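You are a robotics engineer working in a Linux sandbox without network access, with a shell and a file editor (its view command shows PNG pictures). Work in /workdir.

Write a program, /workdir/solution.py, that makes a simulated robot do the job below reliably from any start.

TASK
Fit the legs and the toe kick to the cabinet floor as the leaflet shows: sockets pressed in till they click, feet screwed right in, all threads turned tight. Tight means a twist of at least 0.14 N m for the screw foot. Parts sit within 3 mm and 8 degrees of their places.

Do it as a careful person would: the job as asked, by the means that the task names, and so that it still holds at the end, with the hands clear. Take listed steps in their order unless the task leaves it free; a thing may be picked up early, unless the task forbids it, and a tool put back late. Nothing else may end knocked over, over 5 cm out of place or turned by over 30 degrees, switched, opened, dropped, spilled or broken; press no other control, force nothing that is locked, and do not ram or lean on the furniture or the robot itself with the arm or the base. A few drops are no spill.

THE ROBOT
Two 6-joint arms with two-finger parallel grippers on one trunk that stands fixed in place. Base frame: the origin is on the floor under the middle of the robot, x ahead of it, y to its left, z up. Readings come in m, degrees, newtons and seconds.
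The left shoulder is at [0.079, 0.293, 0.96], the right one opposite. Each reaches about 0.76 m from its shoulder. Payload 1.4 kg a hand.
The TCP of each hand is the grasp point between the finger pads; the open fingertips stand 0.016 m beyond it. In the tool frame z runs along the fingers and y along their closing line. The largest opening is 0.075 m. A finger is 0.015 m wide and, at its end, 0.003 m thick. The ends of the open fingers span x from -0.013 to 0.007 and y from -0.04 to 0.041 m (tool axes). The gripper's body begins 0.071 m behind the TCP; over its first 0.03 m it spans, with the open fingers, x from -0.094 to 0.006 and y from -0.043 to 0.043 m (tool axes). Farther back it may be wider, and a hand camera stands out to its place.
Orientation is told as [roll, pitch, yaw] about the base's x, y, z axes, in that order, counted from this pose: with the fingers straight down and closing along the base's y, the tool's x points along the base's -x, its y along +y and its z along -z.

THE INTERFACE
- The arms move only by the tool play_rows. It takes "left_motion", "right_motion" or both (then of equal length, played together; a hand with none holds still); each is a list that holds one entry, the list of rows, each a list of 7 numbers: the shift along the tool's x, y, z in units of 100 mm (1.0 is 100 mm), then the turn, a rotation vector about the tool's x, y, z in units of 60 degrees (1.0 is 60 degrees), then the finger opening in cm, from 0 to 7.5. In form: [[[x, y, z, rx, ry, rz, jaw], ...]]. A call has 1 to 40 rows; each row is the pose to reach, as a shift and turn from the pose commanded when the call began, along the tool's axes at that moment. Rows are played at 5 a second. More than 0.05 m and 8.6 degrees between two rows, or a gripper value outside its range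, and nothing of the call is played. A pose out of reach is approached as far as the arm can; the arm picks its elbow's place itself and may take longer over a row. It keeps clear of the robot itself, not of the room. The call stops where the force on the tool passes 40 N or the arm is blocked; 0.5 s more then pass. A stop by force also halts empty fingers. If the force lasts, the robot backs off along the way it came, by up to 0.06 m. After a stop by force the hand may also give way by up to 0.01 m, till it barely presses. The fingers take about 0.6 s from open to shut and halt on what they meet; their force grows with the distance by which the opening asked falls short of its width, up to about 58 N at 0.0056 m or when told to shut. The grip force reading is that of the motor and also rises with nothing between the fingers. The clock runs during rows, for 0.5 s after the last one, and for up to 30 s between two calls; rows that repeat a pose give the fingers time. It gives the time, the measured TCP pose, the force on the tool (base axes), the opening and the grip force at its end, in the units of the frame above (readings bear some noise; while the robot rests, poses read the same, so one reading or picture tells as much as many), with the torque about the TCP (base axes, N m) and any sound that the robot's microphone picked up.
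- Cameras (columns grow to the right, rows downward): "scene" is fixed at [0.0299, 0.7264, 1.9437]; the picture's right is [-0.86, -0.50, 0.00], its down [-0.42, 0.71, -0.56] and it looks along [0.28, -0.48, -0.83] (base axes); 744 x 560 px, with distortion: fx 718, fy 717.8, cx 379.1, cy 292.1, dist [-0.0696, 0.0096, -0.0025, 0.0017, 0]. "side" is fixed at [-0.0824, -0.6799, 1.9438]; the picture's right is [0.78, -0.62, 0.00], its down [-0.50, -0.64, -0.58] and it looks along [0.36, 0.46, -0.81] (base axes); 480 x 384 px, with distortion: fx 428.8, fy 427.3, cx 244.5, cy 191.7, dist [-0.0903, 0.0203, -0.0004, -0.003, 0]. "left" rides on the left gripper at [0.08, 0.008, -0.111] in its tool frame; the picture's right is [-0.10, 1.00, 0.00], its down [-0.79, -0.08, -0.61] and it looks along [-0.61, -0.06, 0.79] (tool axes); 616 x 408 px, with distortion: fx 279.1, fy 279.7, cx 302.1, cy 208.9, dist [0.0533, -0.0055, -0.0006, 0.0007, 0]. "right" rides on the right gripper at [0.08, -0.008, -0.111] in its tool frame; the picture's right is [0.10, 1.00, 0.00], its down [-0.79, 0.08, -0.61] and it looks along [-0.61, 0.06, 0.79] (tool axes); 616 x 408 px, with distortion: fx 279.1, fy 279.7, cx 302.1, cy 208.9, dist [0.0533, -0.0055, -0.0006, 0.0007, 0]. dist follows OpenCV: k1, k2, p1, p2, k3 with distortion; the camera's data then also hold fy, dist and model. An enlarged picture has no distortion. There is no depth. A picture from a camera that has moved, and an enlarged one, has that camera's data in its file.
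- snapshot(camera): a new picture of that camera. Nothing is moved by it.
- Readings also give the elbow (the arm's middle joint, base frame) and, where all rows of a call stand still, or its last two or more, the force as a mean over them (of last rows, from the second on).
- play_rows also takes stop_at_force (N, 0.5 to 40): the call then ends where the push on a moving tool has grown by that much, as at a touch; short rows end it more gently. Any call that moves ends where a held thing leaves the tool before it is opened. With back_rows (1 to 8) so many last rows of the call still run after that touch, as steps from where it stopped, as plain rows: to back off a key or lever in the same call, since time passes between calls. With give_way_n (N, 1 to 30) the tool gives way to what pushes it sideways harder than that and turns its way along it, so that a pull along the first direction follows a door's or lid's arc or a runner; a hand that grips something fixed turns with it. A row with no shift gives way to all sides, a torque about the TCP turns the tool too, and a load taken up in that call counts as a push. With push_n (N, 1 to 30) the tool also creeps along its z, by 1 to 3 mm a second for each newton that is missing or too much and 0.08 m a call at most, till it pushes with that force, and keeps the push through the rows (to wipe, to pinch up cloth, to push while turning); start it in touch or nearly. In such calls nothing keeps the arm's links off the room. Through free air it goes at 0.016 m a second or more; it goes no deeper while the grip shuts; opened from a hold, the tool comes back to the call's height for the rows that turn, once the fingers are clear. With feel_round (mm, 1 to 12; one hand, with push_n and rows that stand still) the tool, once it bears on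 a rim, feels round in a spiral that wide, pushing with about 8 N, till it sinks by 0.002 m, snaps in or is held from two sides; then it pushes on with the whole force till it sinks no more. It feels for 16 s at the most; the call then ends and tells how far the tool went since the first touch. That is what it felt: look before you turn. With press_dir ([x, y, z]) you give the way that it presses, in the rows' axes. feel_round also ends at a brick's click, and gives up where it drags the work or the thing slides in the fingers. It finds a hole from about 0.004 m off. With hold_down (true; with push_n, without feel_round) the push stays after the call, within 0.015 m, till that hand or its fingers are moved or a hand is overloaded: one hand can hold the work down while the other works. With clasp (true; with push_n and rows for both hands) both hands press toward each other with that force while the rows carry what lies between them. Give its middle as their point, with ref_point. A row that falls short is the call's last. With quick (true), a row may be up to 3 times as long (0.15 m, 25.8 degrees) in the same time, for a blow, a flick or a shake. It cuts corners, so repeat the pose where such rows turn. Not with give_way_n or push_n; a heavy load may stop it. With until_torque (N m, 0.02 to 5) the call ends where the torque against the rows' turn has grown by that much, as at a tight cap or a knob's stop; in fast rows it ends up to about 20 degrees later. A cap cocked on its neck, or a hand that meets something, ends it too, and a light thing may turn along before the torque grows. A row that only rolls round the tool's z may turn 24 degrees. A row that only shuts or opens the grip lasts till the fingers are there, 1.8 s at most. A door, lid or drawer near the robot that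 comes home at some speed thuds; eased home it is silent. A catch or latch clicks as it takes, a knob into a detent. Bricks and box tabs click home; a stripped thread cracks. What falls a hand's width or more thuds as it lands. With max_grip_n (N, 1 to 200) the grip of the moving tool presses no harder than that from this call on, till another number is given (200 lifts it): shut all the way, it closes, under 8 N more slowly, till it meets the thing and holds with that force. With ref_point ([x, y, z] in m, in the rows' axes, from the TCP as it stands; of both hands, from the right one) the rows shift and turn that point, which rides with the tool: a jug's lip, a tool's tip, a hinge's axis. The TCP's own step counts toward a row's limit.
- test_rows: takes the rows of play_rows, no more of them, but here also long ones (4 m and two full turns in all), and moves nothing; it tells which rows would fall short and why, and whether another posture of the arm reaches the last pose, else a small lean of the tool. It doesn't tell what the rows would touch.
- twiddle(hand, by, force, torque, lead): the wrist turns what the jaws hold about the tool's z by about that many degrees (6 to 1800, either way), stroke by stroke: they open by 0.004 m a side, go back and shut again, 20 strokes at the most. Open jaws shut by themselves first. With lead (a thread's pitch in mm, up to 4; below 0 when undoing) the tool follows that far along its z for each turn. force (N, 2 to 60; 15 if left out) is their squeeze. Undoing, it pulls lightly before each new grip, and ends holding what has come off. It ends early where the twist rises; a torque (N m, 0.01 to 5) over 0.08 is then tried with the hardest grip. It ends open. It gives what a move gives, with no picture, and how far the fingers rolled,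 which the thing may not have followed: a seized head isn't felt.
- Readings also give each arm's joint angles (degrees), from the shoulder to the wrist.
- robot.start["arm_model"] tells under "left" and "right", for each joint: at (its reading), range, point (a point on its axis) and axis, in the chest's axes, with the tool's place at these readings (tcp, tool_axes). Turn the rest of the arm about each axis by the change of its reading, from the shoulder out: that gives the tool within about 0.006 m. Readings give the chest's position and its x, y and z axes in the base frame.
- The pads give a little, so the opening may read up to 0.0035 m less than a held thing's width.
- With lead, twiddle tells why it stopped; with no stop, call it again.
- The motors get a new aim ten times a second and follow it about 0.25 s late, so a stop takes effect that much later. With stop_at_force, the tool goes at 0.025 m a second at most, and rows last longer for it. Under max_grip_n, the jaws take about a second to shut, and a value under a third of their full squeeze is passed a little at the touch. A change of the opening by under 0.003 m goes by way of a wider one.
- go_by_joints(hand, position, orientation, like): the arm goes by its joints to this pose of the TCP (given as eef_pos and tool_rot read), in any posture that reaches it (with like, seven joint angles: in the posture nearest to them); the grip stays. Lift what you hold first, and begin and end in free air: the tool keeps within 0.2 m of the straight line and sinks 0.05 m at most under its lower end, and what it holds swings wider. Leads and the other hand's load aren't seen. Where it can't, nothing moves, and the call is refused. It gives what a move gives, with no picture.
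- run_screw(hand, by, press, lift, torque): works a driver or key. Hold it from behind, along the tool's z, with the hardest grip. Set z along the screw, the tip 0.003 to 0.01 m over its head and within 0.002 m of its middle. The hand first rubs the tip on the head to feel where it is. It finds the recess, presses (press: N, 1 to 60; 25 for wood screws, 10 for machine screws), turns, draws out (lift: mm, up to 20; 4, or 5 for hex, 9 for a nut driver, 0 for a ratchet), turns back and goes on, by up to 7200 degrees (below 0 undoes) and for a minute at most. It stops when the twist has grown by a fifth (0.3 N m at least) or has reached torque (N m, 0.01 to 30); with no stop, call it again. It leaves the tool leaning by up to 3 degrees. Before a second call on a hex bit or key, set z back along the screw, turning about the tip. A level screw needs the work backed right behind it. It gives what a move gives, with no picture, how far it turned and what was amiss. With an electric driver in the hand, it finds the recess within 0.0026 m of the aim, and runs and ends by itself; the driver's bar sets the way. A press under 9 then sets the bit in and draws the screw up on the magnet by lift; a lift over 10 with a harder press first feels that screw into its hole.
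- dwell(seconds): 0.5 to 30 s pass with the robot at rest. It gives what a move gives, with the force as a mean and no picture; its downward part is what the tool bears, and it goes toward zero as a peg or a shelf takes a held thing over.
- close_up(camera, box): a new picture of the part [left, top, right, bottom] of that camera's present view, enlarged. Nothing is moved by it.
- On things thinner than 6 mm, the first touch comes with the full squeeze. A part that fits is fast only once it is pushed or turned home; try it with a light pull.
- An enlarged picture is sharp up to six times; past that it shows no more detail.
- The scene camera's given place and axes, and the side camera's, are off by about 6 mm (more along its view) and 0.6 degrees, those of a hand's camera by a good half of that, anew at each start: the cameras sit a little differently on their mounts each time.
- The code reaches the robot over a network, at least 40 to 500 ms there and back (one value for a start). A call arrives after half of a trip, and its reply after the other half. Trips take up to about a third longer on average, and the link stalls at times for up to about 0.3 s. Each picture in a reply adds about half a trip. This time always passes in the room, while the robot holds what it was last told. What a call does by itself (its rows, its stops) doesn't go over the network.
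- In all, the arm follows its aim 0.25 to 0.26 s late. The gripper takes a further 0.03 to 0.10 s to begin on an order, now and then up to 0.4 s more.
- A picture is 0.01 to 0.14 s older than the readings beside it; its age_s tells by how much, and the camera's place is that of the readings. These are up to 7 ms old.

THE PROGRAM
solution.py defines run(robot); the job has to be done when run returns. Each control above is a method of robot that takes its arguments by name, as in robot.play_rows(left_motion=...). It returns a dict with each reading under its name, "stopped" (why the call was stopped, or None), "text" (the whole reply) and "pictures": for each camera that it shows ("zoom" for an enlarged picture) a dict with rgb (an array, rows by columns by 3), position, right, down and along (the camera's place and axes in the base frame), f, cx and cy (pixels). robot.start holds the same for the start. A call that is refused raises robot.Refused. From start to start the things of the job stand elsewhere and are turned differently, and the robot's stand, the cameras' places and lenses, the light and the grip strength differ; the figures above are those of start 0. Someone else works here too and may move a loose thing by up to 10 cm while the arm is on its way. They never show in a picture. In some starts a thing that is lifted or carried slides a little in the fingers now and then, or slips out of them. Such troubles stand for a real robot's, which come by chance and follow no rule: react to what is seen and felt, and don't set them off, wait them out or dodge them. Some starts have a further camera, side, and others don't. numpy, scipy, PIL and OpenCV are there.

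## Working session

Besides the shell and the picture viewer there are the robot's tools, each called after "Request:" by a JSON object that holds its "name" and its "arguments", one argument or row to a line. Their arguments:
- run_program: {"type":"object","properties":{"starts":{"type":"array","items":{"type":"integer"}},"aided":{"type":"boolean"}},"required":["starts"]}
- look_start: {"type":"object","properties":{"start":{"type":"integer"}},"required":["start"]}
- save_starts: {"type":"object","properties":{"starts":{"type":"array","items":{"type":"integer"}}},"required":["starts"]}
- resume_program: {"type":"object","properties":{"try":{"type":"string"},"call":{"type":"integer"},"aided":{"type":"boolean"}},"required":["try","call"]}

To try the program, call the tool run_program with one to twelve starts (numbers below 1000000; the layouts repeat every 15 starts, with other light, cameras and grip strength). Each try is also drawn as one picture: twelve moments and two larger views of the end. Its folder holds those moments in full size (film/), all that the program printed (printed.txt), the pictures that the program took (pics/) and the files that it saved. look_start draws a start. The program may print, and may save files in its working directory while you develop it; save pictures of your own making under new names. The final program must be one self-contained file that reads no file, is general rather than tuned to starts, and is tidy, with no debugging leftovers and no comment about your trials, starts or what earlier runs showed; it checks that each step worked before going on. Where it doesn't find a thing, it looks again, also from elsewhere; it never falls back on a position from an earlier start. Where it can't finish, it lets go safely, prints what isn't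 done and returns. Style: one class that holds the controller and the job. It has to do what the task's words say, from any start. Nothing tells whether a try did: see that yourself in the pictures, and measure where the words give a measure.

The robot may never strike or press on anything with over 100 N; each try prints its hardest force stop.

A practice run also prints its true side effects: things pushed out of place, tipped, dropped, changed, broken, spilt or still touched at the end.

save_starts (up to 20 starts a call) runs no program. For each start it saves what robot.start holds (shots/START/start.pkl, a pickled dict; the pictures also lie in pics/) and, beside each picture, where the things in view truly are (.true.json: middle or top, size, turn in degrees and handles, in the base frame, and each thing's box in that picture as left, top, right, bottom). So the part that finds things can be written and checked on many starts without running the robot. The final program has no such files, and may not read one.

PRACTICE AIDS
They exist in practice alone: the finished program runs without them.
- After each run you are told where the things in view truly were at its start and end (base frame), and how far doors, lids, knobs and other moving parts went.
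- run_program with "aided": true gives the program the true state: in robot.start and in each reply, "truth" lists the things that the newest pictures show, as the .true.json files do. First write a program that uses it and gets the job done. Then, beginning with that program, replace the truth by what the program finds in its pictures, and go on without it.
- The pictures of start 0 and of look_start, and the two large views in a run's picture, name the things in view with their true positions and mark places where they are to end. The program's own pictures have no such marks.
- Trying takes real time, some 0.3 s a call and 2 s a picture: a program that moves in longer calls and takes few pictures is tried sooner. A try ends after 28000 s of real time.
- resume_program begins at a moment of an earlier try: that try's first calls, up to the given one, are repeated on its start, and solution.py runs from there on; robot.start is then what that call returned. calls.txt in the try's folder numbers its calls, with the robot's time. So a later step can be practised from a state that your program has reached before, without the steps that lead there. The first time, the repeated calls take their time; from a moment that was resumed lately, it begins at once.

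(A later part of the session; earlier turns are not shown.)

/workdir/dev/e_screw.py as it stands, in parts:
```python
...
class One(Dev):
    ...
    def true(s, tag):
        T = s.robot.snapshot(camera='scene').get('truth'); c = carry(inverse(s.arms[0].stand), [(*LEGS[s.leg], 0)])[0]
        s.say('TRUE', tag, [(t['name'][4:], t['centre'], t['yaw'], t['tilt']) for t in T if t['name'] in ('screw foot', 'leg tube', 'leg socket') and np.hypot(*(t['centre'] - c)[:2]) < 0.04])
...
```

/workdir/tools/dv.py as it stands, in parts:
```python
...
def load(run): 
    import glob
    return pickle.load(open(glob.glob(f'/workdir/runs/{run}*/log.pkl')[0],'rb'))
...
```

```bash
cd /workdir; cat src/m_job.py
```

```text
    # ------------------------------------------------------------------------------------------------ the legs

    def advance(self, name):
        """Brings one part of a kind to its leg, or does what has to come before that."""
        legs = LEGS[self.open_legs(name)]
        strays = [thing for thing in self.loose if thing.kind.name in LEG_PARTS
                  and np.linalg.norm(legs - middle_of(thing)[:2], axis=1).min() < 70 * MM]
        parts = strays[:1] or self.things(name)
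        if not parts:
            self.doubts = []
            raise RuntimeError(f"no {name} is to be seen")
        fitting = parts[0].kind.name == name
        grasp = self.plan(parts, fitting) or self.make_way(parts, legs, fitting)
        arm = grasp and self.fetch(grasp)
        if arm:
            self.deliver(arm, grasp.prospects)

    def nip_for(self, parts, without=()):
        """The best way to draw one of some parts nearer, of those that no hand can grasp; or None."""
        far = [part for part in parts if np.isinf(grasp_table(self.arms, part.kind, part.pose, self.bodies(part, *without)).min())]
        nips_found = [best_nip(self.arms, part, self.bodies(part, *without)) for part in far or parts * (self.setbacks > 2)]
        return min(filter(None, nips_found), key=lambda nip: nip.cost, default=None)

    def make_way(self, parts, legs, fitting):
        """Where none of some parts can be brought to its place: draws one nearer, or stands the toe kick elsewhere, or
        gives the grasp with which to take another part out of the way."""
        places = np.vstack([[middle_of(part) for part in parts], np.c_[legs, [FLOOR_TOP] * len(legs)]])
        others = [thing for thing in self.loose if thing.kind.name != "holder" and all(thing is not part for part in parts)
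                  and apart(thing.pose, KICK_READY) > 20 * MM]
        others = sorted(others, key=lambda thing: distances(places, [(thing.kind.shape, thing.pose)], 0.3).min())[:4]
        nip = self.nip_for(parts)
        options = [(nip.cost, None)] if nip else []
        for group in [[other] for other in others] + [others] * (len(others) > 1):
            way = self.plan(parts, fitting, group) or self.nip_for(parts, group)
            options += [(way.cost + 50 * len(group) ** 2 * (len(group) > 1) + STAGING * (1 + 2 * other.kind.large), other)
                        for other in group if way]
        for _, other in sorted(options, key=lambda option: option[0]):
            if other is None:
                return self.draw_nearer(nip)
            if other.kind.large:
                return self.stand_kick(other)
            grasp = self.plan([other], False, reserved=[(middle_of(part), 0.17) for part in parts])
            if grasp:
                return grasp
        for part in parts:
            self.doubts.append(middle_of(part))
            self.forget(part)
        raise RuntimeError(f"no {parts[0].kind.name} can be brought to its place")

    def deliver(self, arm, prospects):
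        """Fits the part in the hand where it can go straight to a leg; else sets it down."""
        kind = arm.load.kind
        for _ in range(2):
            cost, goal = self.best_place(arm, prospects.goals, prospects.goal_costs, kind.entry - kind.seat + HOVER)
            cost += blindness(inverse(arm.load.grip))
            if np.isinf(cost) or cost > self.best_place(arm, prospects.rests, prospects.rest_costs, RISE)[0] + 4:
                break
            leg = int(np.linalg.norm(LEGS - goal[:2, 3], axis=1).argmin())
            entry = self.take_aim(arm, leg, shift(z=kind.entry - kind.seat) @ goal)
            if entry is not None and self.feel_in(arm, entry):
                return self.leave_on_leg(arm, leg)
            self.move(arm, shift(z=kind.entry + HOVER - self.load_pose(arm)[2, 3]) @ true_pose(arm, arm.aim), 0.4)
        self.set_down(arm, prospects)

    def take_aim(self, arm, leg, entry):
        """Brings a part over its leg and sees both in one picture. Gives the pose in which it should enter, or None
        if it has slid in the fingers so far that the hand can't bring it there."""
        kind = arm.load.kind
        support = self.fitted.get(({"tube": "socket", "clip": "tube", "foot": "tube"}.get(kind.name), leg))
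        shape, pose = (support.kind.shape, support.pose) if support else (LEG_HOLES, shift(*LEGS[leg]))
        self.travel(arm, self.load_joints(arm, shift(z=HOVER) @ entry))
        view = self.regard_load(arm, carry(pose, shape.corners))
        spread = np.r_[np.array([2.5, 2.5, 0.2]) * MM, np.array([1, 1, 0] if kind.entry > 0.1 else [0.1, 0.1, 0.5]) * DEG + 1e-4]
        fit = fit_shape([view], shape, pose, spread, [(kind.shape, self.load_pose(arm)), *self.screens(support)])
        if fit and fit.score < FOUND:
            raise RuntimeError("the leg isn't where it was seen")
        if fit:
            entry = shift(*(carry(fit.pose, [(0, 0, kind.entry - pose[2, 3])])[0] - entry[:3, 3])[:2]) @ entry
        cost = pose_costs(arm, (shift(z=kind.seat - kind.entry) @ entry @ inverse(arm.load.grip))[None], arm.load.width,
                          self.bodies(), kind.entry - kind.seat, 25 * DEG)
        self.trim(arm)
        return entry if np.isfinite(cost[0]) else None

    def tap(self, arm, pose, force):
        """Lowers the load onto a pose and bears on it lightly. Tells where it got to from there."""
        path = np.array([self.load_joints(arm, shift(z=height * MM) @ pose) for height in (10, 10, 7, 4, 1.5, -2, -5)])
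        stopped = self.play(arm, path[:4])
        self.trim(arm, 0.6)
        stopped = stopped or self.play(arm, path[4:] + np.outer((0, 0.5, 1), self.leaning(arm, -UP * force, pose[:3, 3])))
        if not self.holds(arm) or (stopped and "reach" not in stopped):
            raise RuntimeError(f"the {arm.load.kind.name} was stopped over its leg: {stopped}")
        return self.load_pose(arm)[:3, 3] - pose[:3, 3]

    def feel_in(self, arm, entry):
        """Taps wherever the opening most likely is, until the part sinks in and goes home. Tells whether it did."""
        kind, sight = arm.load.kind, entry[:3, 3] - self.camera_pose(arm.name)[:3, 3]
        doubt = (np.eye(2) + 0.7 * np.outer(sight[:2], sight[:2]) / sight[2] ** 2) * MM ** 2
        offsets = np.moveaxis(np.mgrid[-32:33, -32:33], 0, -1) * 0.25 * MM
        squares = (offsets @ np.linalg.inv(doubt) * offsets).sum(-1)
        belief, heights, drift = np.exp(-squares / 2) + 0.03 * np.exp(-squares / 12), [], np.zeros(2)
        for _ in range(14):
            aim = offsets.reshape(-1, 2)[ndimage.gaussian_filter(belief, 3.2).argmax()]
            rim = np.clip(np.median(heights) + 1 * MM, -2 * MM, 4 * MM) if heights else 0.0
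            reached = self.tap(arm, shift(*aim - drift, rim) @ entry, 5 if kind.name == "socket" else 3) + (*aim - drift, rim)
            sunk = reached[2] < np.median([-0.7 * MM, *heights]) - kind.dip
            if sunk and self.push_home(arm, shift(*reached[:2]) @ entry):
                return True
            heights.append(reached[2])
            drift = np.clip(drift + 0.4 * (reached[:2] - aim), -3 * MM, 3 * MM)
            belief *= 1 - 0.9 / (1 + np.exp((np.linalg.norm(offsets - reached[:2], axis=-1) - 1 * MM) / (0.2 * MM)))
        return False

    def push_home(self, arm, entry):
        """Presses a socket in until it clicks, or slides another part down as far as it goes. Tells whether it got there."""
        kind = arm.load.kind
        if kind.name == "socket":
            self.clicked = False
            for force in (8, 14, 19, 24, 29, 33):
                stopped = self.bear(arm, shift(z=-6 * MM) @ entry, force)
                if self.clicked or stopped or (force > 12 and self.load_pose(arm)[2, 3] > kind.entry - 2 * MM):
                    break
            return self.clicked or self.load_pose(arm)[2, 3] < kind.seat + 1 * MM
        seat = shift(z=kind.seat - kind.entry) @ entry
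        if kind.name == "clip":
            seat = level(*(self.fitted["tube", int(np.linalg.norm(LEGS - seat[:2, 3], axis=1).argmin())].pose[:2, 3] + seat[:2, 3]) / 2, kind.seat)
        for force, turn in ((3, 0), (4, 4), (4, -4), (6, 8), (6, -8), (9, 0)):
            height = np.inf
            while self.load_pose(arm)[2, 3] < height - 3 * MM:
                height = self.load_pose(arm)[2, 3]
                share = (kind.entry - max(height - (6 if turn else 12) * MM, kind.seat - 2 * MM)) / (kind.entry - kind.seat)
                self.bear(arm, blend(entry, seat, share) @ spin(2, turn * DEG), force)
                if self.load_pose(arm)[2, 3] < kind.seat + 2.5 * MM:
                    return True
        return False

    def leave_on_leg(self, arm, leg):
        """Lets go of a part on its leg, a clip with its tab turned exactly to the front, and checks how it sits."""
        kind = arm.load.kind
        for _ in range(3 * (kind.name == "clip")):
            self.play(arm, arm.joints[None])
            self.regard_load(arm)
            here = self.load_pose(arm)
            if abs(heading(here)) < 0.8 * DEG:
                break
            self.play(arm, self.load_joints(arm, here @ spin(2, -heading(here)))[None])
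        part = SimpleNamespace(kind=kind, pose=level(*self.load_pose(arm)[:2, 3], kind.seat, heading(self.load_pose(arm))))
        self.release(arm, kind.entry - kind.seat + HOVER)
        view = self.photo(arm.name, carry(part.pose, kind.shape.corners), 0.3)
        fit = fit_shape([view], kind.shape, part.pose, np.r_[np.array([1.5, 1.5, 3]) * MM, np.array([1, 1, 3]) * DEG], self.screens())
        if not fit or fit.score < FOUND:
            raise RuntimeError(f"the {kind.name} isn't seen on its leg")
        part.pose = fit.pose
        self.note_on_leg(part, leg, 5 * MM)

    def screw_arc(self, foot):
        """The arm that can turn a foot farthest in one stroke, its grasp, the middle and the angle of the stroke, and
        the turn at which the hand comes and goes."""
        kind, choices = foot.kind, []
        for arm, pitch in itertools.product(self.arms, np.arange(0, 56, 5) * DEG):
            grasp = grasp_poses(kind.grip * UP, 0, pitch, BACKS[0] * np.sin(pitch))
            base = carry(arm.stand, [arm.links.base])[0]
            yaws = np.arctan2(*(foot.pose[:2, 3] - base[:2])[::-1]) + np.arange(115, -116, -5) * DEG
            poses = rigid(about(2, yaws), (*foot.pose[:2, 3], FOOT_HOME)) @ grasp
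            turning, leaving = (np.isfinite(pose_costs(arm, poses, OPEN, self.bodies(foot), height - FOOT_HOME, margin=(6 * MM, room)))
                                for height, room in ((kind.seat, 5 * DEG), (OVER_FOOT, 2 * DEG)))
            for run in ndimage.find_objects(ndimage.label(turning)[0]):
                stroke, middle = min(np.ptp(yaws[run]), np.pi), yaws[run].mean()
                merit = stroke * (1 - 0.6 * pitch) - 2 * (len(arm.sightings) < 5)
                if stroke > 17 * DEG and leaving[run].any():
                    choices.append(SimpleNamespace(arm=arm, grasp=grasp, middle=middle, stroke=stroke, merit=merit,
                                                   door=min(middle - yaws[run][leaving[run]], key=abs)))
        if not choices:
            raise RuntimeError("no hand can turn the foot")
        return max(choices, key=lambda choice: choice.merit)

    def arc_joints(self, arc, turns, heights):
        """Joint angles for the hand at a foot, turned clockwise from the middle of its stroke, with the foot at some heights."""
        places = np.r_[arc.axis, 0] + np.multiply.outer(heights, UP)
        return joints_for(arc.arm, rigid(about(2, arc.middle - np.asarray(turns)), places) @ arc.grasp)[0]

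    def screw(self, leg):
        """Screws a foot in with a light grip by as much as the pictures show to be left, then tightens it with a hard one."""
        foot = self.fitted["foot", leg]
        arc = self.screw_arc(foot)
        arm, arc.axis, arc.arm.gap, tight = arc.arm, foot.pose[:2, 3], OPEN, False
        self.travel(arm, self.arc_joints(arc, arc.door, OVER_FOOT))
        for _ in range(10):
            height = self.see_foot(arm, foot)
            if not hasattr(foot, "home"):
                foot.home = np.clip(height - foot.kind.seat, -3 * MM, 3 * MM) + FOOT_HOME
            left = (height - foot.home) / THREAD_PITCH * 2 * np.pi
            if tight and height < foot.home + 2.5 * MM:
                return self.tight.add(leg)
            arc.axis = (foot.pose[:2, 3] + LEGS[leg]) / 2
            self.trim(arm)
            self.follow(arm, self.arc_joints(arc, arc.door, height + np.array([20, 8, 0]) * MM))
            self.trim(arm, 0.5)
            if left > 50 * DEG and not tight:
                height = self.spin_foot(arc, height, left)
            else:
                tight = self.tighten(arc, height)
                foot.home -= 0.6 * MM * (not tight)
            self.follow(arm, self.arc_joints(arc, arc.door, np.linspace(height, OVER_FOOT, 4)))
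        raise RuntimeError("the foot doesn't come right in and tight")

    def see_foot(self, arm, foot):
        """Measures a foot on its tube, and tells the height of its lower end."""
        view = self.photo(arm.name, carry(foot.pose, FOOT.corners), 0.5)
        spread = np.r_[np.array([3, 3, 3]) * MM, 1.5 * DEG, 1.5 * DEG, 1e-4]
        fits = [fit_shape([view], FOOT, level(*foot.pose[:2, 3], z), spread, self.screens(foot), 2)
                for z in np.linspace(FOOT_HOME, foot.kind.seat, 3)]
        fit = best_of(fits)
        if not fit or fit.score < FOUND:
            self.fitted = {key: part for key, part in self.fitted.items() if part is not foot}
            raise RuntimeError("the foot isn't seen on its tube")
        foot.pose = level(*carry(fit.pose, [foot.kind.grip * UP])[0, :2], fit.pose[2, 3])
        return fit.pose[2, 3]

    def swing(self, arc, start, end, heights):
        """Turns the hand about the foot's axis."""
        count = 2 + int(abs(end - start) / (14 * DEG))
        self.follow(arc.arm, self.arc_joints(arc, np.linspace(start, end, count), np.linspace(*heights, count)), quick=True)

    def grip_foot(self, arm, force):
        self.set_gap(arm, 0, max_grip_n=force)
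        if abs(self.width(arm) - KINDS["foot"].width) > 5 * MM:
            raise RuntimeError("the fingers didn't close on the foot")

    def open_hand(self, arm):
        self.play(arm, arm.joints[None])
        self.set_gap(arm, OPEN)

    def spin_foot(self, arc, height, angle):
        """Turns a foot in by an angle, stroke by stroke, with a grip that slips at the stop. Tells how high it should be then."""
        strokes = int(np.ceil(angle / arc.stroke))
        arm, half, now = arc.arm, angle / strokes / 2, arc.door
        for _ in range(strokes):
            self.swing(arc, now, -half, (height, height))
            self.grip_foot(arm, 14)
            lower = height - THREAD_PITCH * half / np.pi
            self.swing(arc, -half, half, (height - 1 * MM, lower - 1 * MM))
            now, height, stalled = half, lower, self.reading[f"{arm.name}_torque"][2] > 0.2
            self.open_hand(arm)
            if stalled:
                break
        self.swing(arc, now, arc.door, (height, height))
        return height

    def tighten(self, arc, height):
        """Twists a foot with the hardest grip, a little farther each time. Tells whether it stood the twist."""
        arm, tight = arc.arm, False
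        turns = np.arange(-1, 1, 3 * DEG / min(arc.stroke / 2, 35 * DEG)) * min(arc.stroke / 2, 35 * DEG)
        self.swing(arc, arc.door, turns[0], (height, height))
        self.grip_foot(arm, 200)
        for turn in turns[1:]:
            self.follow(arm, self.arc_joints(arc, [turn], height - 1 * MM))
            tight = self.reading[f"{arm.name}_torque"][2] > TIGHT
            if tight:
                break
        self.open_hand(arm)
        self.swing(arc, turn, arc.door, (height, height))
        return tight
```

```bash
cd /workdir; cat src/n_kick.py src/z_run.py; cat dev/common.py dev/full.py build.sh
```

```text
    # -------------------------------------------------------------------------------------------- the toe kick

    def kick_grasp(self, kick, goal):
        """The arm and the grasp, at the middle of the toe kick's upper edge, that best take it to a goal. To reach it
        the hand may lean across it; it rights itself in the fingers. Gives the leaning grasp and the righted one."""
        side, pitch, tilt = np.array(list(itertools.product((-90, 90), range(-20, 41, 5), range(0, 37, 3)))).T * DEG
        edge, upright = shift(-kick.kind.width / 2, 0, kick.kind.grip), grasp_poses(np.zeros(3), side, pitch, BACKS[0])
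        leaning, righted = edge @ spin(1, -tilt) @ upright, edge @ upright
        costs = np.array([pose_costs(arm, kick.pose @ leaning, KICK_GAP, self.bodies(kick), askew=45 * DEG)
                          + pose_costs(arm, goal @ righted, KICK_GAP, self.bodies(kick)) + (tilt / (8 * DEG)) ** 2 + 3 * pitch ** 2
                          for arm in self.arms])
        costs += self.random.uniform(0, min(self.setbacks, 3), costs.shape)
        number, best = np.unravel_index(costs.argmin(), costs.shape)
        if np.isinf(costs.min()):
            raise RuntimeError("the toe kick can't be reached")
        return self.arms[number], leaning[best], righted[best]

    def see_kick(self, guess, spreads, screens):
        """The fit of the toe kick near a pose in the fixed cameras; None where they show too little of that place."""
        views = [self.photo(name, carry(guess, KICK.corners), 0.08) for name in self.stands]
        fit = best_of(fit_shape(views, KICK, guess, spread, screens, 6) for spread in spreads)
        return fit if fit and shows_enough(fit, KINDS["toe kick"]) else None

    def see_standing(self, kick):
        """Measures the standing toe kick anew. Tells whether it was seen."""
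        height = max(ground_height(middle_of(kick)[None], self.grounds()[:1])[0], STAND_TOP)
        kick.pose = level(*kick.pose[:2, 3], height, heading(kick.pose))
        spreads = [resting_spread(kick.pose, size * MM, 0.2 * MM, 1.2 * DEG, 0, 0.15 * DEG) for size in (2.5, 7)]
        fit = self.see_kick(kick.pose, spreads, [*self.grounds(), *self.screens(kick)])
        if fit and fit.score > FOUND:
            kick.pose = fit.pose
        return fit and fit.score > FOUND

    def regard_kick(self, arm):
        """Measures how the toe kick hangs in the hand, whose own camera sees it only edge on."""
        if not self.holds(arm):
            raise RuntimeError("the toe kick has left the hand")
        for _ in range(2):
            guess = self.load_pose(arm)
            fit = self.see_kick(guess, [held_spread(arm.load, scale) for scale in (1, 3)], self.screens())
            if fit and fit.score > FOUND:
                arm.load.grip = inverse(self.pose(arm)) @ fit.pose
            if not fit or fit.score > SURE or apart(fit.pose, guess) < 2 * MM:
                return

    def take_kick(self, kick, goal):
        """Takes the toe kick and lifts it free. Gives the arm."""
        arm, leaning, righted = self.kick_grasp(kick, goal)
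        arm.gap = KICK_GAP
        self.travel(arm, joints_for(arm, shift(z=RISE) @ kick.pose @ leaning)[0])
        self.see_standing(kick)
        spread = np.r_[4 * MM, 0.3 * MM, 0.2 * MM, 0.05 * DEG, 0.2 * DEG, 1 * DEG]
        fit = fit_shape([self.photo(arm.name)], KICK, kick.pose, spread, self.screens(kick))
        if not fit or fit.score < FOUND:
            raise RuntimeError("the toe kick isn't where it was seen")
        kick.pose, hand = fit.pose, fit.pose @ leaning
        self.close_on(arm, kick, hand)
        arm.load.grip = inverse(righted @ from_twist(to_twist(inverse(arm.load.grip @ leaning)) * (1, 0, 1, 0, 1, 0)))
        arm.trail = arm.trail + self.leaning(arm, UP * KICK_WEIGHT, hand[:3, 3])
        self.move(arm, shift(z=RISE) @ hand, 0.25)
        self.regard_kick(arm)
        return arm

    def put_kick(self, arm):
        """Stands the toe kick in the hand on the floor, in front of the legs."""
        self.travel(arm, self.load_joints(arm, shift(z=35 * MM) @ KICK_READY))
        self.trim(arm)
        self.regard_kick(arm)
        self.move(arm, shift(z=12 * MM) @ KICK_READY @ inverse(arm.load.grip), 0.2)
        self.settle(arm, 1.5 * MM)
        self.move(arm, shift(z=-1 * MM) @ KICK_READY @ inverse(arm.load.grip), 0.06)
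        self.bear(arm, shift(z=-2 * MM) @ KICK_READY, KICK_WEIGHT)
        self.leave_kick(arm)

    def leave_kick(self, arm):
        """Lets go of the toe kick where it stands on the floor."""
        here = self.load_pose(arm)
        kick = SimpleNamespace(kind=arm.load.kind, pose=level(*here[:2, 3], FLOOR_TOP, heading(here)))
        self.loose.append(kick)
        arm.trail = arm.trail - self.leaning(arm, UP * KICK_WEIGHT, self.pose(arm)[:3, 3])
        self.release(arm, RISE + 10 * MM)
        self.park(arm)
        if not self.see_standing(kick):
            raise RuntimeError("the toe kick isn't seen standing")

    def stand_kick(self, kick):
        self.put_kick(self.take_kick(kick, KICK_READY))

    def see_tabs(self):
        """Where the middle between the clips' tabs is."""
        tabs = []
        for clip in (self.fitted["clip", leg] for leg in FRONT_LEGS):
            views = [self.photo(name, carry(clip.pose, CLIP.corners), 0.5) for name in self.stands]
            fit = fit_shape(views, CLIP, clip.pose, np.r_[1 * MM, 1 * MM, 0.1 * MM, 1e-3, 1e-3, 3 * DEG], self.screens(clip))
            clip.pose = fit.pose if fit and fit.score > FOUND else clip.pose
            tabs.append(carry(clip.pose, [(-37.1 * MM, 0, 0)])[0])
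        return np.mean(tabs, 0)

    def hang_kick(self):
        """Does the next thing towards having the toe kick on the tabs, or sees that it is there."""
        for arm in self.arms:
            self.park(arm)
        self.follow_floor()
        kick = next(iter(self.things("toe kick")), None)
        if not kick:
            raise RuntimeError("the toe kick isn't to be seen standing")
        if apart(kick.pose, KICK_READY) > 35 * MM:
            return self.stand_kick(kick)
        seen, channels = self.see_standing(kick), np.array([(0, 0.12, 0), (0, -0.12, 0)])
        misses = np.abs(carry(kick.pose, channels) - carry(KICK_HOME, channels))
        self.kick_hung = seen and misses[:, 0].max() < 3.2 * MM and misses[:, 1].max() < (1.8 + 0.2 * self.hangings) * MM
        if not self.kick_hung:
            home = shift(*self.see_tabs()[:2], FLOOR_TOP)
            arm = self.take_kick(kick, KICK_HOME)
            self.feel_onto_tabs(arm, home)
            self.centre_kick(arm)
            self.hangings += 1
            self.leave_kick(arm)

    def feel_onto_tabs(self, arm, home):
        """Tries wherever the channels most likely meet the tabs, until the toe kick slides down."""
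        offsets = np.arange(-20, 21) * 0.4 * MM
        belief, drift = np.exp(-(offsets / MM) ** 2 / 3) + 0.05 * np.exp(-(offsets / MM) ** 2 / 24), 0.0
        for number in range(9):
            aim = offsets[ndimage.gaussian_filter1d(belief, 3).argmax()]
            over = shift(y=aim - drift, z=KICK_LIFT) @ home
            self.move(arm, shift(x=-15 * MM, z=15 * MM) @ over @ inverse(arm.load.grip), 0.3)
            if number:
                self.regard_kick(arm)
            stuck = self.slide_kick(arm, over)
            if stuck is None:
                return
            reached = stuck[1, 3] - home[1, 3]
            drift = np.clip(drift + 0.5 * (reached - aim), -3 * MM, 3 * MM)
            belief *= 1 - 0.7 / (1 + np.exp((np.abs(offsets - reached) - 1.5 * MM) / (0.3 * MM)))
        raise RuntimeError("the toe kick doesn't go down on the tabs")

    def slide_kick(self, arm, over):
        """Leans the toe kick's back lightly against the tabs and lowers it to the floor. Where it sticks, it is lifted
        again, and that pose is given."""
        for back, share in ((9 * MM, 0.8), (3 * MM, 0.6)):
            self.move(arm, shift(x=-back, z=back) @ over @ inverse(arm.load.grip), 0.12)
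            self.trim(arm, share)
        push, down = self.leaning(arm, np.array([1.5, 0, 0]), over[:3, 3]), self.leaning(arm, -UP * 2, self.pose(arm)[:3, 3])
        self.follow(arm, self.load_joints(arm, over) + np.outer((0.3, 0.6, 1), push))
        start = over
        for drop, least in ((17 * MM, 11 * MM), (KICK_LIFT + 3 * MM, KICK_LIFT - 5 * MM)):
            end = shift(z=-drop) @ over
            self.follow(arm, self.load_joints(arm, blend(start, end, np.linspace(0.15, 1, 7))) + push + down)
            start, here = end, self.load_pose(arm)
            if here[2, 3] > over[2, 3] - least:
                self.follow(arm, self.load_joints(arm, blend(here, shift(z=5 * MM) @ over, np.linspace(0, 1, 5))))
                return here
        return None

    def centre_kick(self, arm):
        """Shifts the hung toe kick along its length, the clips turning with it, until it is flush with the floor's sides."""
        self.play(arm, arm.joints[None])
        self.regard_kick(arm)
        goal = self.pose(arm)[1, 3] - self.load_pose(arm)[1, 3]
        for _ in range(6):
            miss = goal - self.pose(arm)[1, 3]
            if abs(miss) > 0.8 * MM:
                self.move(arm, shift(y=np.clip(miss, -2.5 * MM, 2.5 * MM)) @ true_pose(arm, arm.aim), 0.1)

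    # ------------------------------------------------------------------------------------------------- the job

    def clear_view(self, middle):
        self.choose_parks(middle)
        for arm in self.arms:
            self.park(arm)
            self.renew_order(arm)

    def prepare(self):
        """Finds the floor and the leaflet, and learns the arms' errors."""
        if not self.framed:
            self.clear_view((0.42, 0, 0))
            self.find_floor()
        self.clear_view((0, 0, 0))
        if "leaflet" not in self.fixtures:
            self.find_leaflet()
        for arm in self.arms:
            if len(arm.sightings) < 5:
                self.calibrate(arm)
        self.ready = True

    def let_go(self, arm):
        """After a setback: sets down what the hand still holds, or just opens it, and rises clear."""
        if self.holds(arm) and not hasattr(arm.load, "troubled"):
            arm.load.troubled, kind = True, arm.load.kind
            height = 60 * MM if kind.large else kind.entry + HOVER
            self.move(arm, shift(z=max(height - self.load_pose(arm)[2, 3], 5 * MM)) @ self.pose(arm), 0.3)
            if kind.large:
                self.put_kick(arm)
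            else:
                self.set_down(arm, self.prospects(kind, True, False, (), ()))
        arm.load = None
        if self.pose(arm)[2, 3] < 0.17:
            self.play(arm, arm.joints[None])
            self.set_gap(arm, max(arm.gap, self.width(arm) + SPARE))
            self.follow(arm, self.rows_along(arm, way_up(arm, arm.aim, 0.18 - self.pose(arm)[2, 3], 0), 0.5))

    def still_to_do(self):
        steps = [f"{len(self.open_legs(name))} x {name}" for name in LEG_PARTS if self.open_legs(name)]
        steps += [f"{len(LEGS) - len(self.tight)} x screwing a foot tight"] * (len(self.tight) < len(LEGS))
        return steps + ["the toe kick"] * (not self.kick_hung)

    def next_step(self):
        """Does the next thing in the leaflet's order."""
        slack = [leg for name, leg in self.fitted if name == "foot" and leg not in self.tight]
        names = [name for name in LEG_PARTS if self.open_legs(name)]
        if slack:
            self.screw(slack[0])
        elif names:
            self.advance(names[0])
        else:
            self.hang_kick()

    def work(self):
        """Works through the job; after each setback it lets go, looks at everything anew and goes on from there."""
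        steps = 0
        while self.still_to_do() and self.setbacks <= MOST_SETBACKS and steps < MOST_STEPS:
            try:
                if self.surveyed:
                    steps += 1
                    self.next_step()
                else:
                    for arm in self.arms:
                        self.let_go(arm)
                    if not self.ready:
                        self.prepare()
                    self.survey()
                    self.surveyed = True
            except (RuntimeError, ValueError, self.robot.Refused) as trouble:
                self.setbacks, self.surveyed = self.setbacks + 1, False
                print(f"Setback: {trouble}.")
        for arm in self.arms:
            for step in (self.let_go, self.let_go, self.park):
                try:
                    step(arm)
                except (RuntimeError, ValueError, self.robot.Refused) as trouble:
                    print(f"While clearing the {arm.name} hand: {trouble}.")
        print(f"Not done: {', '.join(self.still_to_do())}." if self.still_to_do() else "The legs and the toe kick are fitted.")


def run(robot):
    CabinetFitter(robot).work()


import pickle, time, os, glob, sys, traceback
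np.set_printoptions(precision=2, suppress=True, linewidth=250)
def mmdeg(t): return (np.asarray(t) * np.r_[[1000] * 3, [1 / DEG] * 3]).round(1)
SHARED = {**{n: v for n, v in globals().items() if isinstance(v, SimpleNamespace)}, **{'kind ' + n: k for n, k in KINDS.items()}}
def shape_name(shape): return next((n for n, v in SHARED.items() if v is shape), '?')
class Saver(pickle.Pickler):
    def persistent_id(s, o): return next((n for n, v in SHARED.items() if v is o), None) if isinstance(o, SimpleNamespace) else None
class Loader(pickle.Unpickler):
    def persistent_load(s, n): return SHARED[n]
class Counted:
    def __init__(s, robot): s.__dict__.update(r=robot, n=0)
    def __getattr__(s, k):
        a = getattr(s.r, k)
        if k in ('start', 'Refused'): return a
        def f(**kw): s.__dict__['n'] += 1; return a(**kw)
        return f
DEV = None
_fit_shape = fit_shape
def fit_shape(views, shape, guess, spread, screens=(), starts=4):
    fit = _fit_shape(views, shape, guess, spread, screens, starts)
    who = sys._getframe(1); names = []
    while who and len(names) < 3:
        if not who.f_code.co_name.startswith('<') and who.f_code.co_name != 'wrapped': names.append(who.f_code.co_name)
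        who = who.f_back
    if DEV and names[0] not in ('search_view', 'check_open_legs', 'find_leaflet') and 'survey' not in names[:2] and 'rating' not in names and 'search_views' not in names:
        DEV.fits += 1
        d = None if not fit else mmdeg(np.r_[fit.pose[:3, 3] - guess[:3, 3], to_twist(fit.pose @ inverse(guess))[3:]])
        DEV.say(f'  fit{DEV.fits} {names[0]}<{names[1]} {shape_name(shape)} v{[v.number for v in views]}', *(() if not fit else ('moved', d, 'at', mmdeg(to_twist(fit.pose)), 'score %.2f n %d' % (fit.score, fit.count))))
        Saver(DEV.fitfile).dump(dict(n=DEV.fits, who=names, shape=shape, guess=guess, spread=spread, screens=list(screens), starts=starts, views=[v.number for v in views], fit=fit)); DEV.fitfile.flush()
    return fit
class Dev(CabinetFitter):
    KEEP = ('stands', 'arms', 'fixtures', 'loose', 'fitted', 'tight', 'kick_hung', 'hangings', 'doubts', 'floor_seen', 'surveyed', 'setbacks', 'random', 'ready', 'framed')
    def __init__(s, robot):
        global DEV
        DEV = s; s.logfile = open('log.txt', 'w'); s.fitfile = open('fits.pkl', 'wb'); s.viewfile = open('views.pkl', 'wb'); s.statefile = open('states.pkl', 'wb')
        s.fits = s.nviews = 0; s.t0 = time.time(); s.active = None
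        super().__init__(Counted(robot))
    def say(s, *a): print('#%d %.1f' % (s.robot.n, s.reading['time_s']), *a, file=s.logfile, flush=True)
    def photo(s, name, *a, **k):
        v = super().photo(name, *a, **k); s.nviews += 1; v.number = s.nviews
        d = {k: x for k, x in vars(v).items() if k not in ('rgb', 'blurs')}; d['jpg'] = cv2.imencode('.jpg', v.rgb, [cv2.IMWRITE_JPEG_QUALITY, 96, cv2.IMWRITE_JPEG_SAMPLING_FACTOR, cv2.IMWRITE_JPEG_SAMPLING_FACTOR_444])[1]; d['time'] = s.reading['time_s']
        Saver(s.viewfile).dump(d); s.viewfile.flush(); s.say(f'  view{v.number} {name}'); return v
    def call(s, control, **a):
        r = super().call(control, **a); s.last = (control, a, r)
        if control != 'play_rows': s.tell(s.arms[HANDS.index(a['hand'])])
        return r
    def play(s, arm, path, **o):
        r = super().play(arm, path, **o); s.tell(arm); return r
    def tell(s, arm):
        control, a, r = s.last; h = arm.name; R = s.reading
        extra = {k: R[k] for k in R if not k.startswith(('left', 'right', 'chest', 'stop')) and k not in ('text', 'pictures', 'time_s', 'truth')}
        who = sys._getframe(2); names = []
        while who and len(names) < 2:
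            if who.f_code.co_name not in ('follow', 'play', 'wrapped', 'call'): names.append(who.f_code.co_name)
            who = who.f_back
        P = s.load_pose(arm) if arm.load else s.pose(arm); A = true_pose(arm, arm.aim)
        s.say('   ', h[0], '<'.join(names), len(a.get(h + '_motion', [[]])[0]), 'load' if arm.load else 'tcp', (P[:3, 3] * 1000).round(1), 'off', mmdeg(np.r_[s.pose(arm)[:3, 3] - A[:3, 3], to_twist(s.pose(arm) @ inverse(A))[3:]]),
              'F', np.array(R[h + '_force']), 'T', np.array(R[h + '_torque']), 'gap %.1f' % (s.width(arm) * 1000), R[h + '_finger_force'], 'q', (arm.joints / DEG).round().astype(int), 'e', ((arm.sent - arm.joints) / DEG).round(2), *([f'!! {r} {extra}'] if r or extra else []))
    def save(s):
        Saver(s.statefile).dump((s.robot.n, {k: getattr(s, k) for k in s.KEEP if hasattr(s, k)})); s.statefile.flush()
    def next_step(s):
        s.save(); s.say('STEP', s.still_to_do()[0], 'real %.0f cpu %.0f' % (time.time() - s.t0, time.process_time()))
        super().next_step()
    def survey(s):
        s.save(); super().survey()
        s.say('SURVEY', [(t.kind.name, *(middle_of(t) * 1000).round().astype(int).tolist(), round(lean(t.pose) / DEG)) for t in s.loose], 'fitted', list(s.fitted), 'leaflet', mmdeg(to_twist(s.fixtures['leaflet'][1])))
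    def calibrate(s, arm):
        super().calibrate(arm); e = arm.errors
        s.say('CALIB', arm.name, len(arm.sightings), 'zeros', e[ZEROS] / DEG, 'offset', hand_offset(e) * 1000, 'stand', mmdeg(e[STAND]), 'mount', mmdeg(e[MOUNT]))
    def draw_nearer(s, nip):
        s.say('GRASP nip', nip.arm.name, nip.part.kind.name, (middle_of(nip.part) * 1000).round(), 'pitch %.0f' % (180 - lean(nip.hand) / DEG), 'joints', (joints_for(nip.arm, nip.hand)[0] / DEG).round(), 'way', (nip.way * 1000).round())
        super().draw_nearer(nip)
    def close_on(s, arm, thing, hand):
        s.say('GRASP', arm.name, thing.kind.name, (middle_of(thing) * 1000).round(), 'pitch %.0f' % (180 - lean(hand) / DEG), 'joints', (joints_for(arm, hand)[0] / DEG).round())
        super().close_on(arm, thing, hand)
def noted(name):
    plain = getattr(Dev, name)
    def wrapped(s, *a, **k):
        try: r = plain(s, *a, **k)
        except Exception as e:
            if not hasattr(e, 'told'): e.told = True; s.say('TROUBLE in', name, repr(e), [f.name + ':%d' % f.lineno for f in traceback.extract_tb(e.__traceback__) if f.name != 'wrapped'])
            raise
        if name in ('feel_in', 'push_home', 'tighten', 'slide_kick', 'tap'): s.say('RESULT' if name != 'tap' else '  tap', name, (r * 1000).round(1) if name == 'tap' else mmdeg(to_twist(r)) if np.ndim(r) else r)
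        return r
    setattr(Dev, name, wrapped)
for _n in 'feel_in push_home tighten slide_kick tap next_step survey prepare let_go'.split(): noted(_n)
def unpickled(fn):
    f = open(fn, 'rb')
    while True:
        try: yield Loader(f).load()
        except EOFError: return
def resumed(robot, run, call):
    """the fitter as it was at this call of an earlier try"""
    n = int(run.split('start')[1]); now = robot.start; robot.start = pickle.load(open(f'/workdir/shots/{n % 15}/start.pkl', 'rb')) if not os.path.exists(f'/workdir/runs/{run}/start.pkl') else pickle.load(open(f'/workdir/runs/{run}/start.pkl', 'rb'))
    s = Dev(robot); s.reading = now; s.robot.__dict__['n'] = call
    vars(s).update([state for k, state in unpickled(f'/workdir/runs/{run}/states.pkl') if k == call][-1]); return s
MOST_SETBACKS = 5
def run(robot):
    pickle.dump(robot.start, open('start.pkl', 'wb'))
    s = Dev(robot); s.work(); s.save(); print('t', s.reading['time_s'], 'real %.0f cpu %.0f' % (time.time() - s.t0, time.process_time()))
#!/bin/bash
# build.sh [dev file]: joins the sources to solution.py
cd /workdir
if [ -n "$1" ]; then cat src/[a-y]_*.py dev/common.py "$1" > solution.py; else cat src/[a-z]_*.py > solution.py; fi
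cat src/[a-y]_*.py > lib.py
python3 -m py_compile solution.py
```

```bash
cd /workdir; ls shots/7 shots/7/pics; cat tools/mock.py; python3 - <<'E'
import json,glob
for f in sorted(glob.glob('shots/7/pics/*scene*.true.json')):
    d=json.load(open(f))
    for t in (d if isinstance(d,list) else d.get('things',d)): print(t)
E
```

```text
shots/7:
pics
start.pkl

shots/7/pics:
000_left.json
000_left.png
000_left.true.json
000_right.json
000_right.png
000_right.true.json
000_scene.json
000_scene.png
000_scene.true.json
000_side.json
000_side.png
000_side.true.json
"""Runs the planner through a layout with perfect sight and touch.  mock.py N [J4 zero deg] [leaflet x]"""
import sys,time,os,traceback; sys.path.insert(0,'/workdir/tools')
from world import *
import lib
class Refused(Exception): pass
def perfect(views,shape,guess,spread,screens=(),starts=4): return SimpleNamespace(pose=guess.copy(),score=0.9,count=999,merit=0.9)
lib.fit_shape=perfect
class Mock(CabinetFitter):
    def __init__(s,n,dx=None,leaf=0.29,verbose=False):
        start=pickle.load(open(f'/workdir/shots/{n}/start.pkl','rb')); super().__init__(SimpleNamespace(start=start,Refused=Refused))
        s.reading=dict(start); s.reading['stopped']=None; s.cmd={h:s.read_pose(h) for h in HANDS}; s.n=n; s.leaf=leaf; s.dx=dx; s.next_width=0; s.verbose=verbose
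        s.calls=s.pics=0; s.trace=[]; s.turned=0; s.worst=(1,None); s.truth=None; s.where=''
    def call(s,control,**a):
        s.calls+=1; s.reading['time_s']+=0.8
        for arm in s.arms:
            h=arm.name
            if control=='go_by_joints' and a['hand']==h:
                s.cmd[h]=rigid(Rotation.from_euler('xyz',a['orientation'],degrees=True).as_matrix()@FINGERS_DOWN,a['position'])
            elif f'{h}_motion' in a:
                rows=np.array(a[f'{h}_motion'][0]); s.reading['time_s']+=0.2*len(rows)
                P=s.cmd[h]@from_twist(np.c_[rows[:,:3]/10,rows[:,3:6]*60*DEG]); st=to_twist(inverse(np.vstack([[s.cmd[h]],P[:-1]]))@P); k=3 if a.get('quick') else 1
                assert np.linalg.norm(st[:,:3],axis=1).max()<0.05*k and np.linalg.norm(st[:,3:],axis=1).max()<8.6*DEG*k and 0<=rows[:,6].min() and rows[:,6].max()<=7.5,(st,rows)
                s.cmd[h]=P[-1]; s.reading[f'{h}_finger_gap']=max(rows[-1,6]/100,s.next_width*(rows[-1,6]==0))
                q,stretch=backward(arm.links,P); room=min((q-arm.links.limits[:,0]).min(),(arm.links.limits[:,1]-q).min())
                if room<-1*DEG or stretch.min()<-0.001: s.note('LIMIT %s %.0f %.0f'%(s.where,room/DEG,stretch.min()*1000))
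                own=own_clearance(arm,q,hand_balls(arm,s.width(arm))).min()
                if own<0: s.note('SELF %s %.0f'%(s.where,own*1000))
                if arm.load: 
                    own=own_clearance(arm,q,load_balls(arm.load)).min()
                    if own<0: s.note('LOADSELF %s %.0f'%(s.where,own*1000))
                if s.truth:
                    c=clearance(arm,q,hand_balls(arm,max(s.width(arm),0)),s.bodies(*s.ignore)).min()
                    if c<-0.001 and s.where not in('bear',): s.note('HIT %s %.0f'%(s.where,c*1000))
            s.reading[f'{h}_eef_pos']=s.cmd[h][:3,3]; s.reading[f'{h}_tool_rot']=Rotation.from_matrix(s.cmd[h][:3,:3]@FINGERS_DOWN).as_euler('xyz',degrees=True)
            s.note_joints(arm,backward(arm.links,s.read_pose(h))[0])
    ignore=()
    def note(s,t):
        if not s.trace or s.trace[-1].split()[:2]!=t.split()[:2]:
            s.trace.append(t)
            if s.verbose: print('  %.0f cpu %.0f'%(s.reading['time_s'],time.process_time()),t,flush=True)
    def leaning(s,*a,**k): return np.zeros(6)
    def photo(s,name,points=None,margin=0.15):
        s.pics+=1; s.reading['time_s']+=0.4; return SimpleNamespace(pose=s.camera_pose(name),name=name)
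    def find_floor(s):
        fn=f'/workdir/tools/found{s.n}.pkl'
        if os.path.exists(fn):
            F=pickle.load(open(fn,'rb')); s.things0=[SimpleNamespace(kind=KINDS[k],pose=P) for k,P in F['things']]
            for arm,old in zip(s.arms,F['arms']):
                arm.stand=old.stand
        else:
            f,s.things0=world(s.n)
            for arm,old in zip(s.arms,f.arms): arm.stand=old.stand
        if os.environ.get('SH'):
            B=inverse(level(*np.array(eval(os.environ['SH']))*(MM,MM,0,DEG)))
            for arm in s.arms: arm.stand=B@arm.stand
            for t in s.things0: t.pose=B@t.pose
            s.B=B
        if s.dx is not None:
            for arm in s.arms: arm.errors[3]=s.dx*DEG
        s.stands={k:s.arms[0].stand@shift(z=BENCH_HEIGHT)@v for k,v in s.stands.items()}; s.framed=True
    def find_leaflet(s): s.fixtures['leaflet']=(LEAFLET_ROOM,getattr(s,'B',np.eye(4))@shift(s.leaf))
    def sight_holes(s,arm): s.photo(arm.name); arm.sightings.append(0)
    def follow_floor(s): pass
    def check_open_legs(s,views): pass
    def spot_things(s,views):
        if not s.truth: s.truth=True; s.loose=s.things0
        return []
    def draw_nearer(s,nip):
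        s.next_width=0.014*(nip.part.kind.name=='foot'); s.ignore=(nip.part,); s.where='nip'
        s.note('NIP%s%s(%.0f,%.0f)p%.0f way(%.0f,%.0f) c%.0f'%(nip.arm.name[0].upper(),nip.part.kind.name,*(middle_of(nip.part)[:2]*1000),180-lean(nip.hand)/DEG,*nip.way[:2]*1000,nip.cost))
        super().draw_nearer(nip); nip.part.pose=rigid(place=nip.way)@nip.part.pose; s.loose.append(nip.part); s.ignore=(); s.where=''
    def close_on(s,arm,thing,hand):
        s.next_width=thing.kind.width; s.ignore=(thing,); s.where='close'
        z=-hand[:3,2]; s.note('%s%s(%.0f,%.0f)p%.0f'%(arm.name[0].upper(),thing.kind.name,*(middle_of(thing)[:2]*1000),np.arccos(z[2])/DEG))
        super().close_on(arm,thing,hand); s.ignore=(); s.where=''
    def set_down(s,arm,prospects):
        super().set_down(arm,prospects); s.note('down(%.0f,%.0f)t%.0f'%(*(middle_of(s.loose[-1])[:2]*1000),lean(s.loose[-1].pose)/DEG))
    def release(s,arm,rise):
        s.ignore=tuple(s.loose[-1:]); s.where='release'; super().release(arm,rise); s.ignore=(); s.where=''
    def bear(s,*a): s.where='bear'; super().bear(*a); s.where=''
    def feel_in(s,arm,entry):
        s.reading['time_s']+=14; s.move(arm,shift(z=arm.load.kind.seat-arm.load.kind.entry)@entry@inverse(arm.load.grip))
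        s.note('leg%d p%.0f'%(np.linalg.norm(LEGS-entry[:2,3],axis=1).argmin(),np.arccos(-s.pose(arm)[2,2])/DEG)); return True
    def screw(s,leg):
        foot=s.fitted['foot',leg]; arc=s.screw_arc(foot); s.ignore=(foot,); s.where='screw'
        s.note('screw%s %.0f p%.0f'%(arc.arm.name[0].upper(),arc.stroke/DEG,180-lean(arc.grasp)/DEG)); super().screw(leg); s.ignore=(); s.where=''
    def see_foot(s,arm,foot): s.photo(arm.name); return foot.pose[2,3]
    def grip_foot(s,arm,force): s.next_width=0.054; super().grip_foot(arm,force); s.reading[arm.name+'_torque']=[0,0,0.5*(force>99)]
    def spin_foot(s,arc,h,a): s.ignore[0].pose[2,3]=super().spin_foot(arc,h,a); return s.ignore[0].pose[2,3]
if __name__=='__main__':
    dx=None if len(sys.argv)<3 or sys.argv[2]=='own' else float(sys.argv[2]); leaf=float(sys.argv[3]) if len(sys.argv)>3 else 0.29
    lib.MOST_SETBACKS=3
    for n in map(int,sys.argv[1].split(',')):
        t=time.process_time(); m=Mock(n,dx,leaf,verbose=',' not in sys.argv[1])
        try: m.work()
        except Exception: traceback.print_exc()
        print('==',n,'sim %.0f cpu %.0f calls %d pics %d'%(m.reading['time_s'],time.process_time()-t,m.calls,m.pics),' '.join(m.trace) if not m.verbose else '',flush=True)
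{'name': 'leg tube', 'centre': [0.685, -0.07, 0.785], 'size': [0.034, 0.034, 0.091], 'yaw': 36.0, 'tilt': 0, 'foot_top_z': [0.74, 0.831], 'box': [473, 166, 490, 201]}
{'name': 'leg tube', 'centre': [0.672, -0.255, 0.785], 'size': [0.034, 0.034, 0.091], 'yaw': 32.0, 'tilt': 0, 'foot_top_z': [0.74, 0.831], 'box': [495, 204, 514, 241]}
{'name': 'leg tube', 'centre': [0.797, -0.215, 0.785], 'size': [0.034, 0.034, 0.091], 'yaw': 32.0, 'tilt': 0, 'foot_top_z': [0.74, 0.831], 'box': [533, 190, 553, 226]}
{'name': 'leg tube', 'centre': [0.502, -0.583, 0.785], 'size': [0.034, 0.034, 0.091], 'yaw': -59.0, 'tilt': 0, 'foot_top_z': [0.74, 0.831], 'box': [483, 310, 507, 352]}
{'name': 'toe kick clip', 'centre': [0.221, -0.837, 0.749], 'size': [0.042, 0.058, 0.018], 'yaw': 150.0, 'tilt': 0, 'foot_top_z': [0.74, 0.758], 'box': [367, 481, 396, 524]}
{'name': 'toe kick clip', 'centre': [0.387, -0.816, 0.749], 'size': [0.042, 0.058, 0.018], 'yaw': -46.0, 'tilt': 0, 'foot_top_z': [0.74, 0.758], 'box': [466, 447, 498, 487]}
{'name': 'toe kick', 'centre': [0.468, -0.487, 0.796], 'size': [0.36, 0.024, 0.1], 'yaw': -136.0, 'tilt': 0, 'foot_top_z': [0.746, 0.846], 'box': [410, 232, 499, 374]}
{'name': 'leg socket', 'centre': [0.061, -0.481, 0.758], 'size': [0.054, 0.054, 0.037], 'yaw': -138.0, 'tilt': 0, 'foot_top_z': [0.74, 0.777], 'box': [239, 326, 263, 360]}
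{'name': 'screw foot', 'centre': [0.138, -0.541, 0.767], 'size': [0.054, 0.054, 0.042], 'yaw': -135.0, 'tilt': 0, 'foot_top_z': [0.746, 0.788], 'box': [286, 340, 316, 365]}
{'name': 'leg socket', 'centre': [0.42, -0.11, 0.758], 'size': [0.054, 0.054, 0.037], 'yaw': -81.0, 'tilt': 0, 'foot_top_z': [0.74, 0.777], 'box': [376, 202, 403, 225]}
{'name': 'screw foot', 'centre': [0.209, -0.689, 0.759], 'size': [0.054, 0.054, 0.042], 'yaw': 85.0, 'tilt': 60, 'foot_top_z': [0.716, 0.803], 'box': [341, 401, 374, 435]}
{'name': 'leg socket', 'centre': [-0.007, -0.556, 0.758], 'size': [0.054, 0.054, 0.037], 'yaw': 106.0, 'tilt': 0, 'foot_top_z': [0.74, 0.777], 'box': [206, 361, 242, 398]}
{'name': 'screw foot', 'centre': [0.387, -0.666, 0.761], 'size': [0.054, 0.054, 0.042], 'yaw': 21.0, 'tilt': 0, 'foot_top_z': [0.74, 0.782], 'box': [435, 368, 467, 399]}
{'name': 'leg socket', 'centre': [0.494, -0.034, 0.758], 'size': [0.054, 0.054, 0.037], 'yaw': -34.0, 'tilt': 0, 'foot_top_z': [0.74, 0.777], 'box': [396, 183, 421, 205]}
{'name': 'screw foot', 'centre': [0.281, -0.64, 0.761], 'size': [0.054, 0.054, 0.042], 'yaw': -21.0, 'tilt': 0, 'foot_top_z': [0.74, 0.782], 'box': [373, 367, 405, 398]}
{'name': 'holder block', 'centre': [0.138, -0.605, 0.752], 'size': [0.16, 0.16, 0.024], 'yaw': -135.0, 'tilt': 0, 'foot_top_z': [0.74, 0.764], 'box': [241, 346, 368, 447]}
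```

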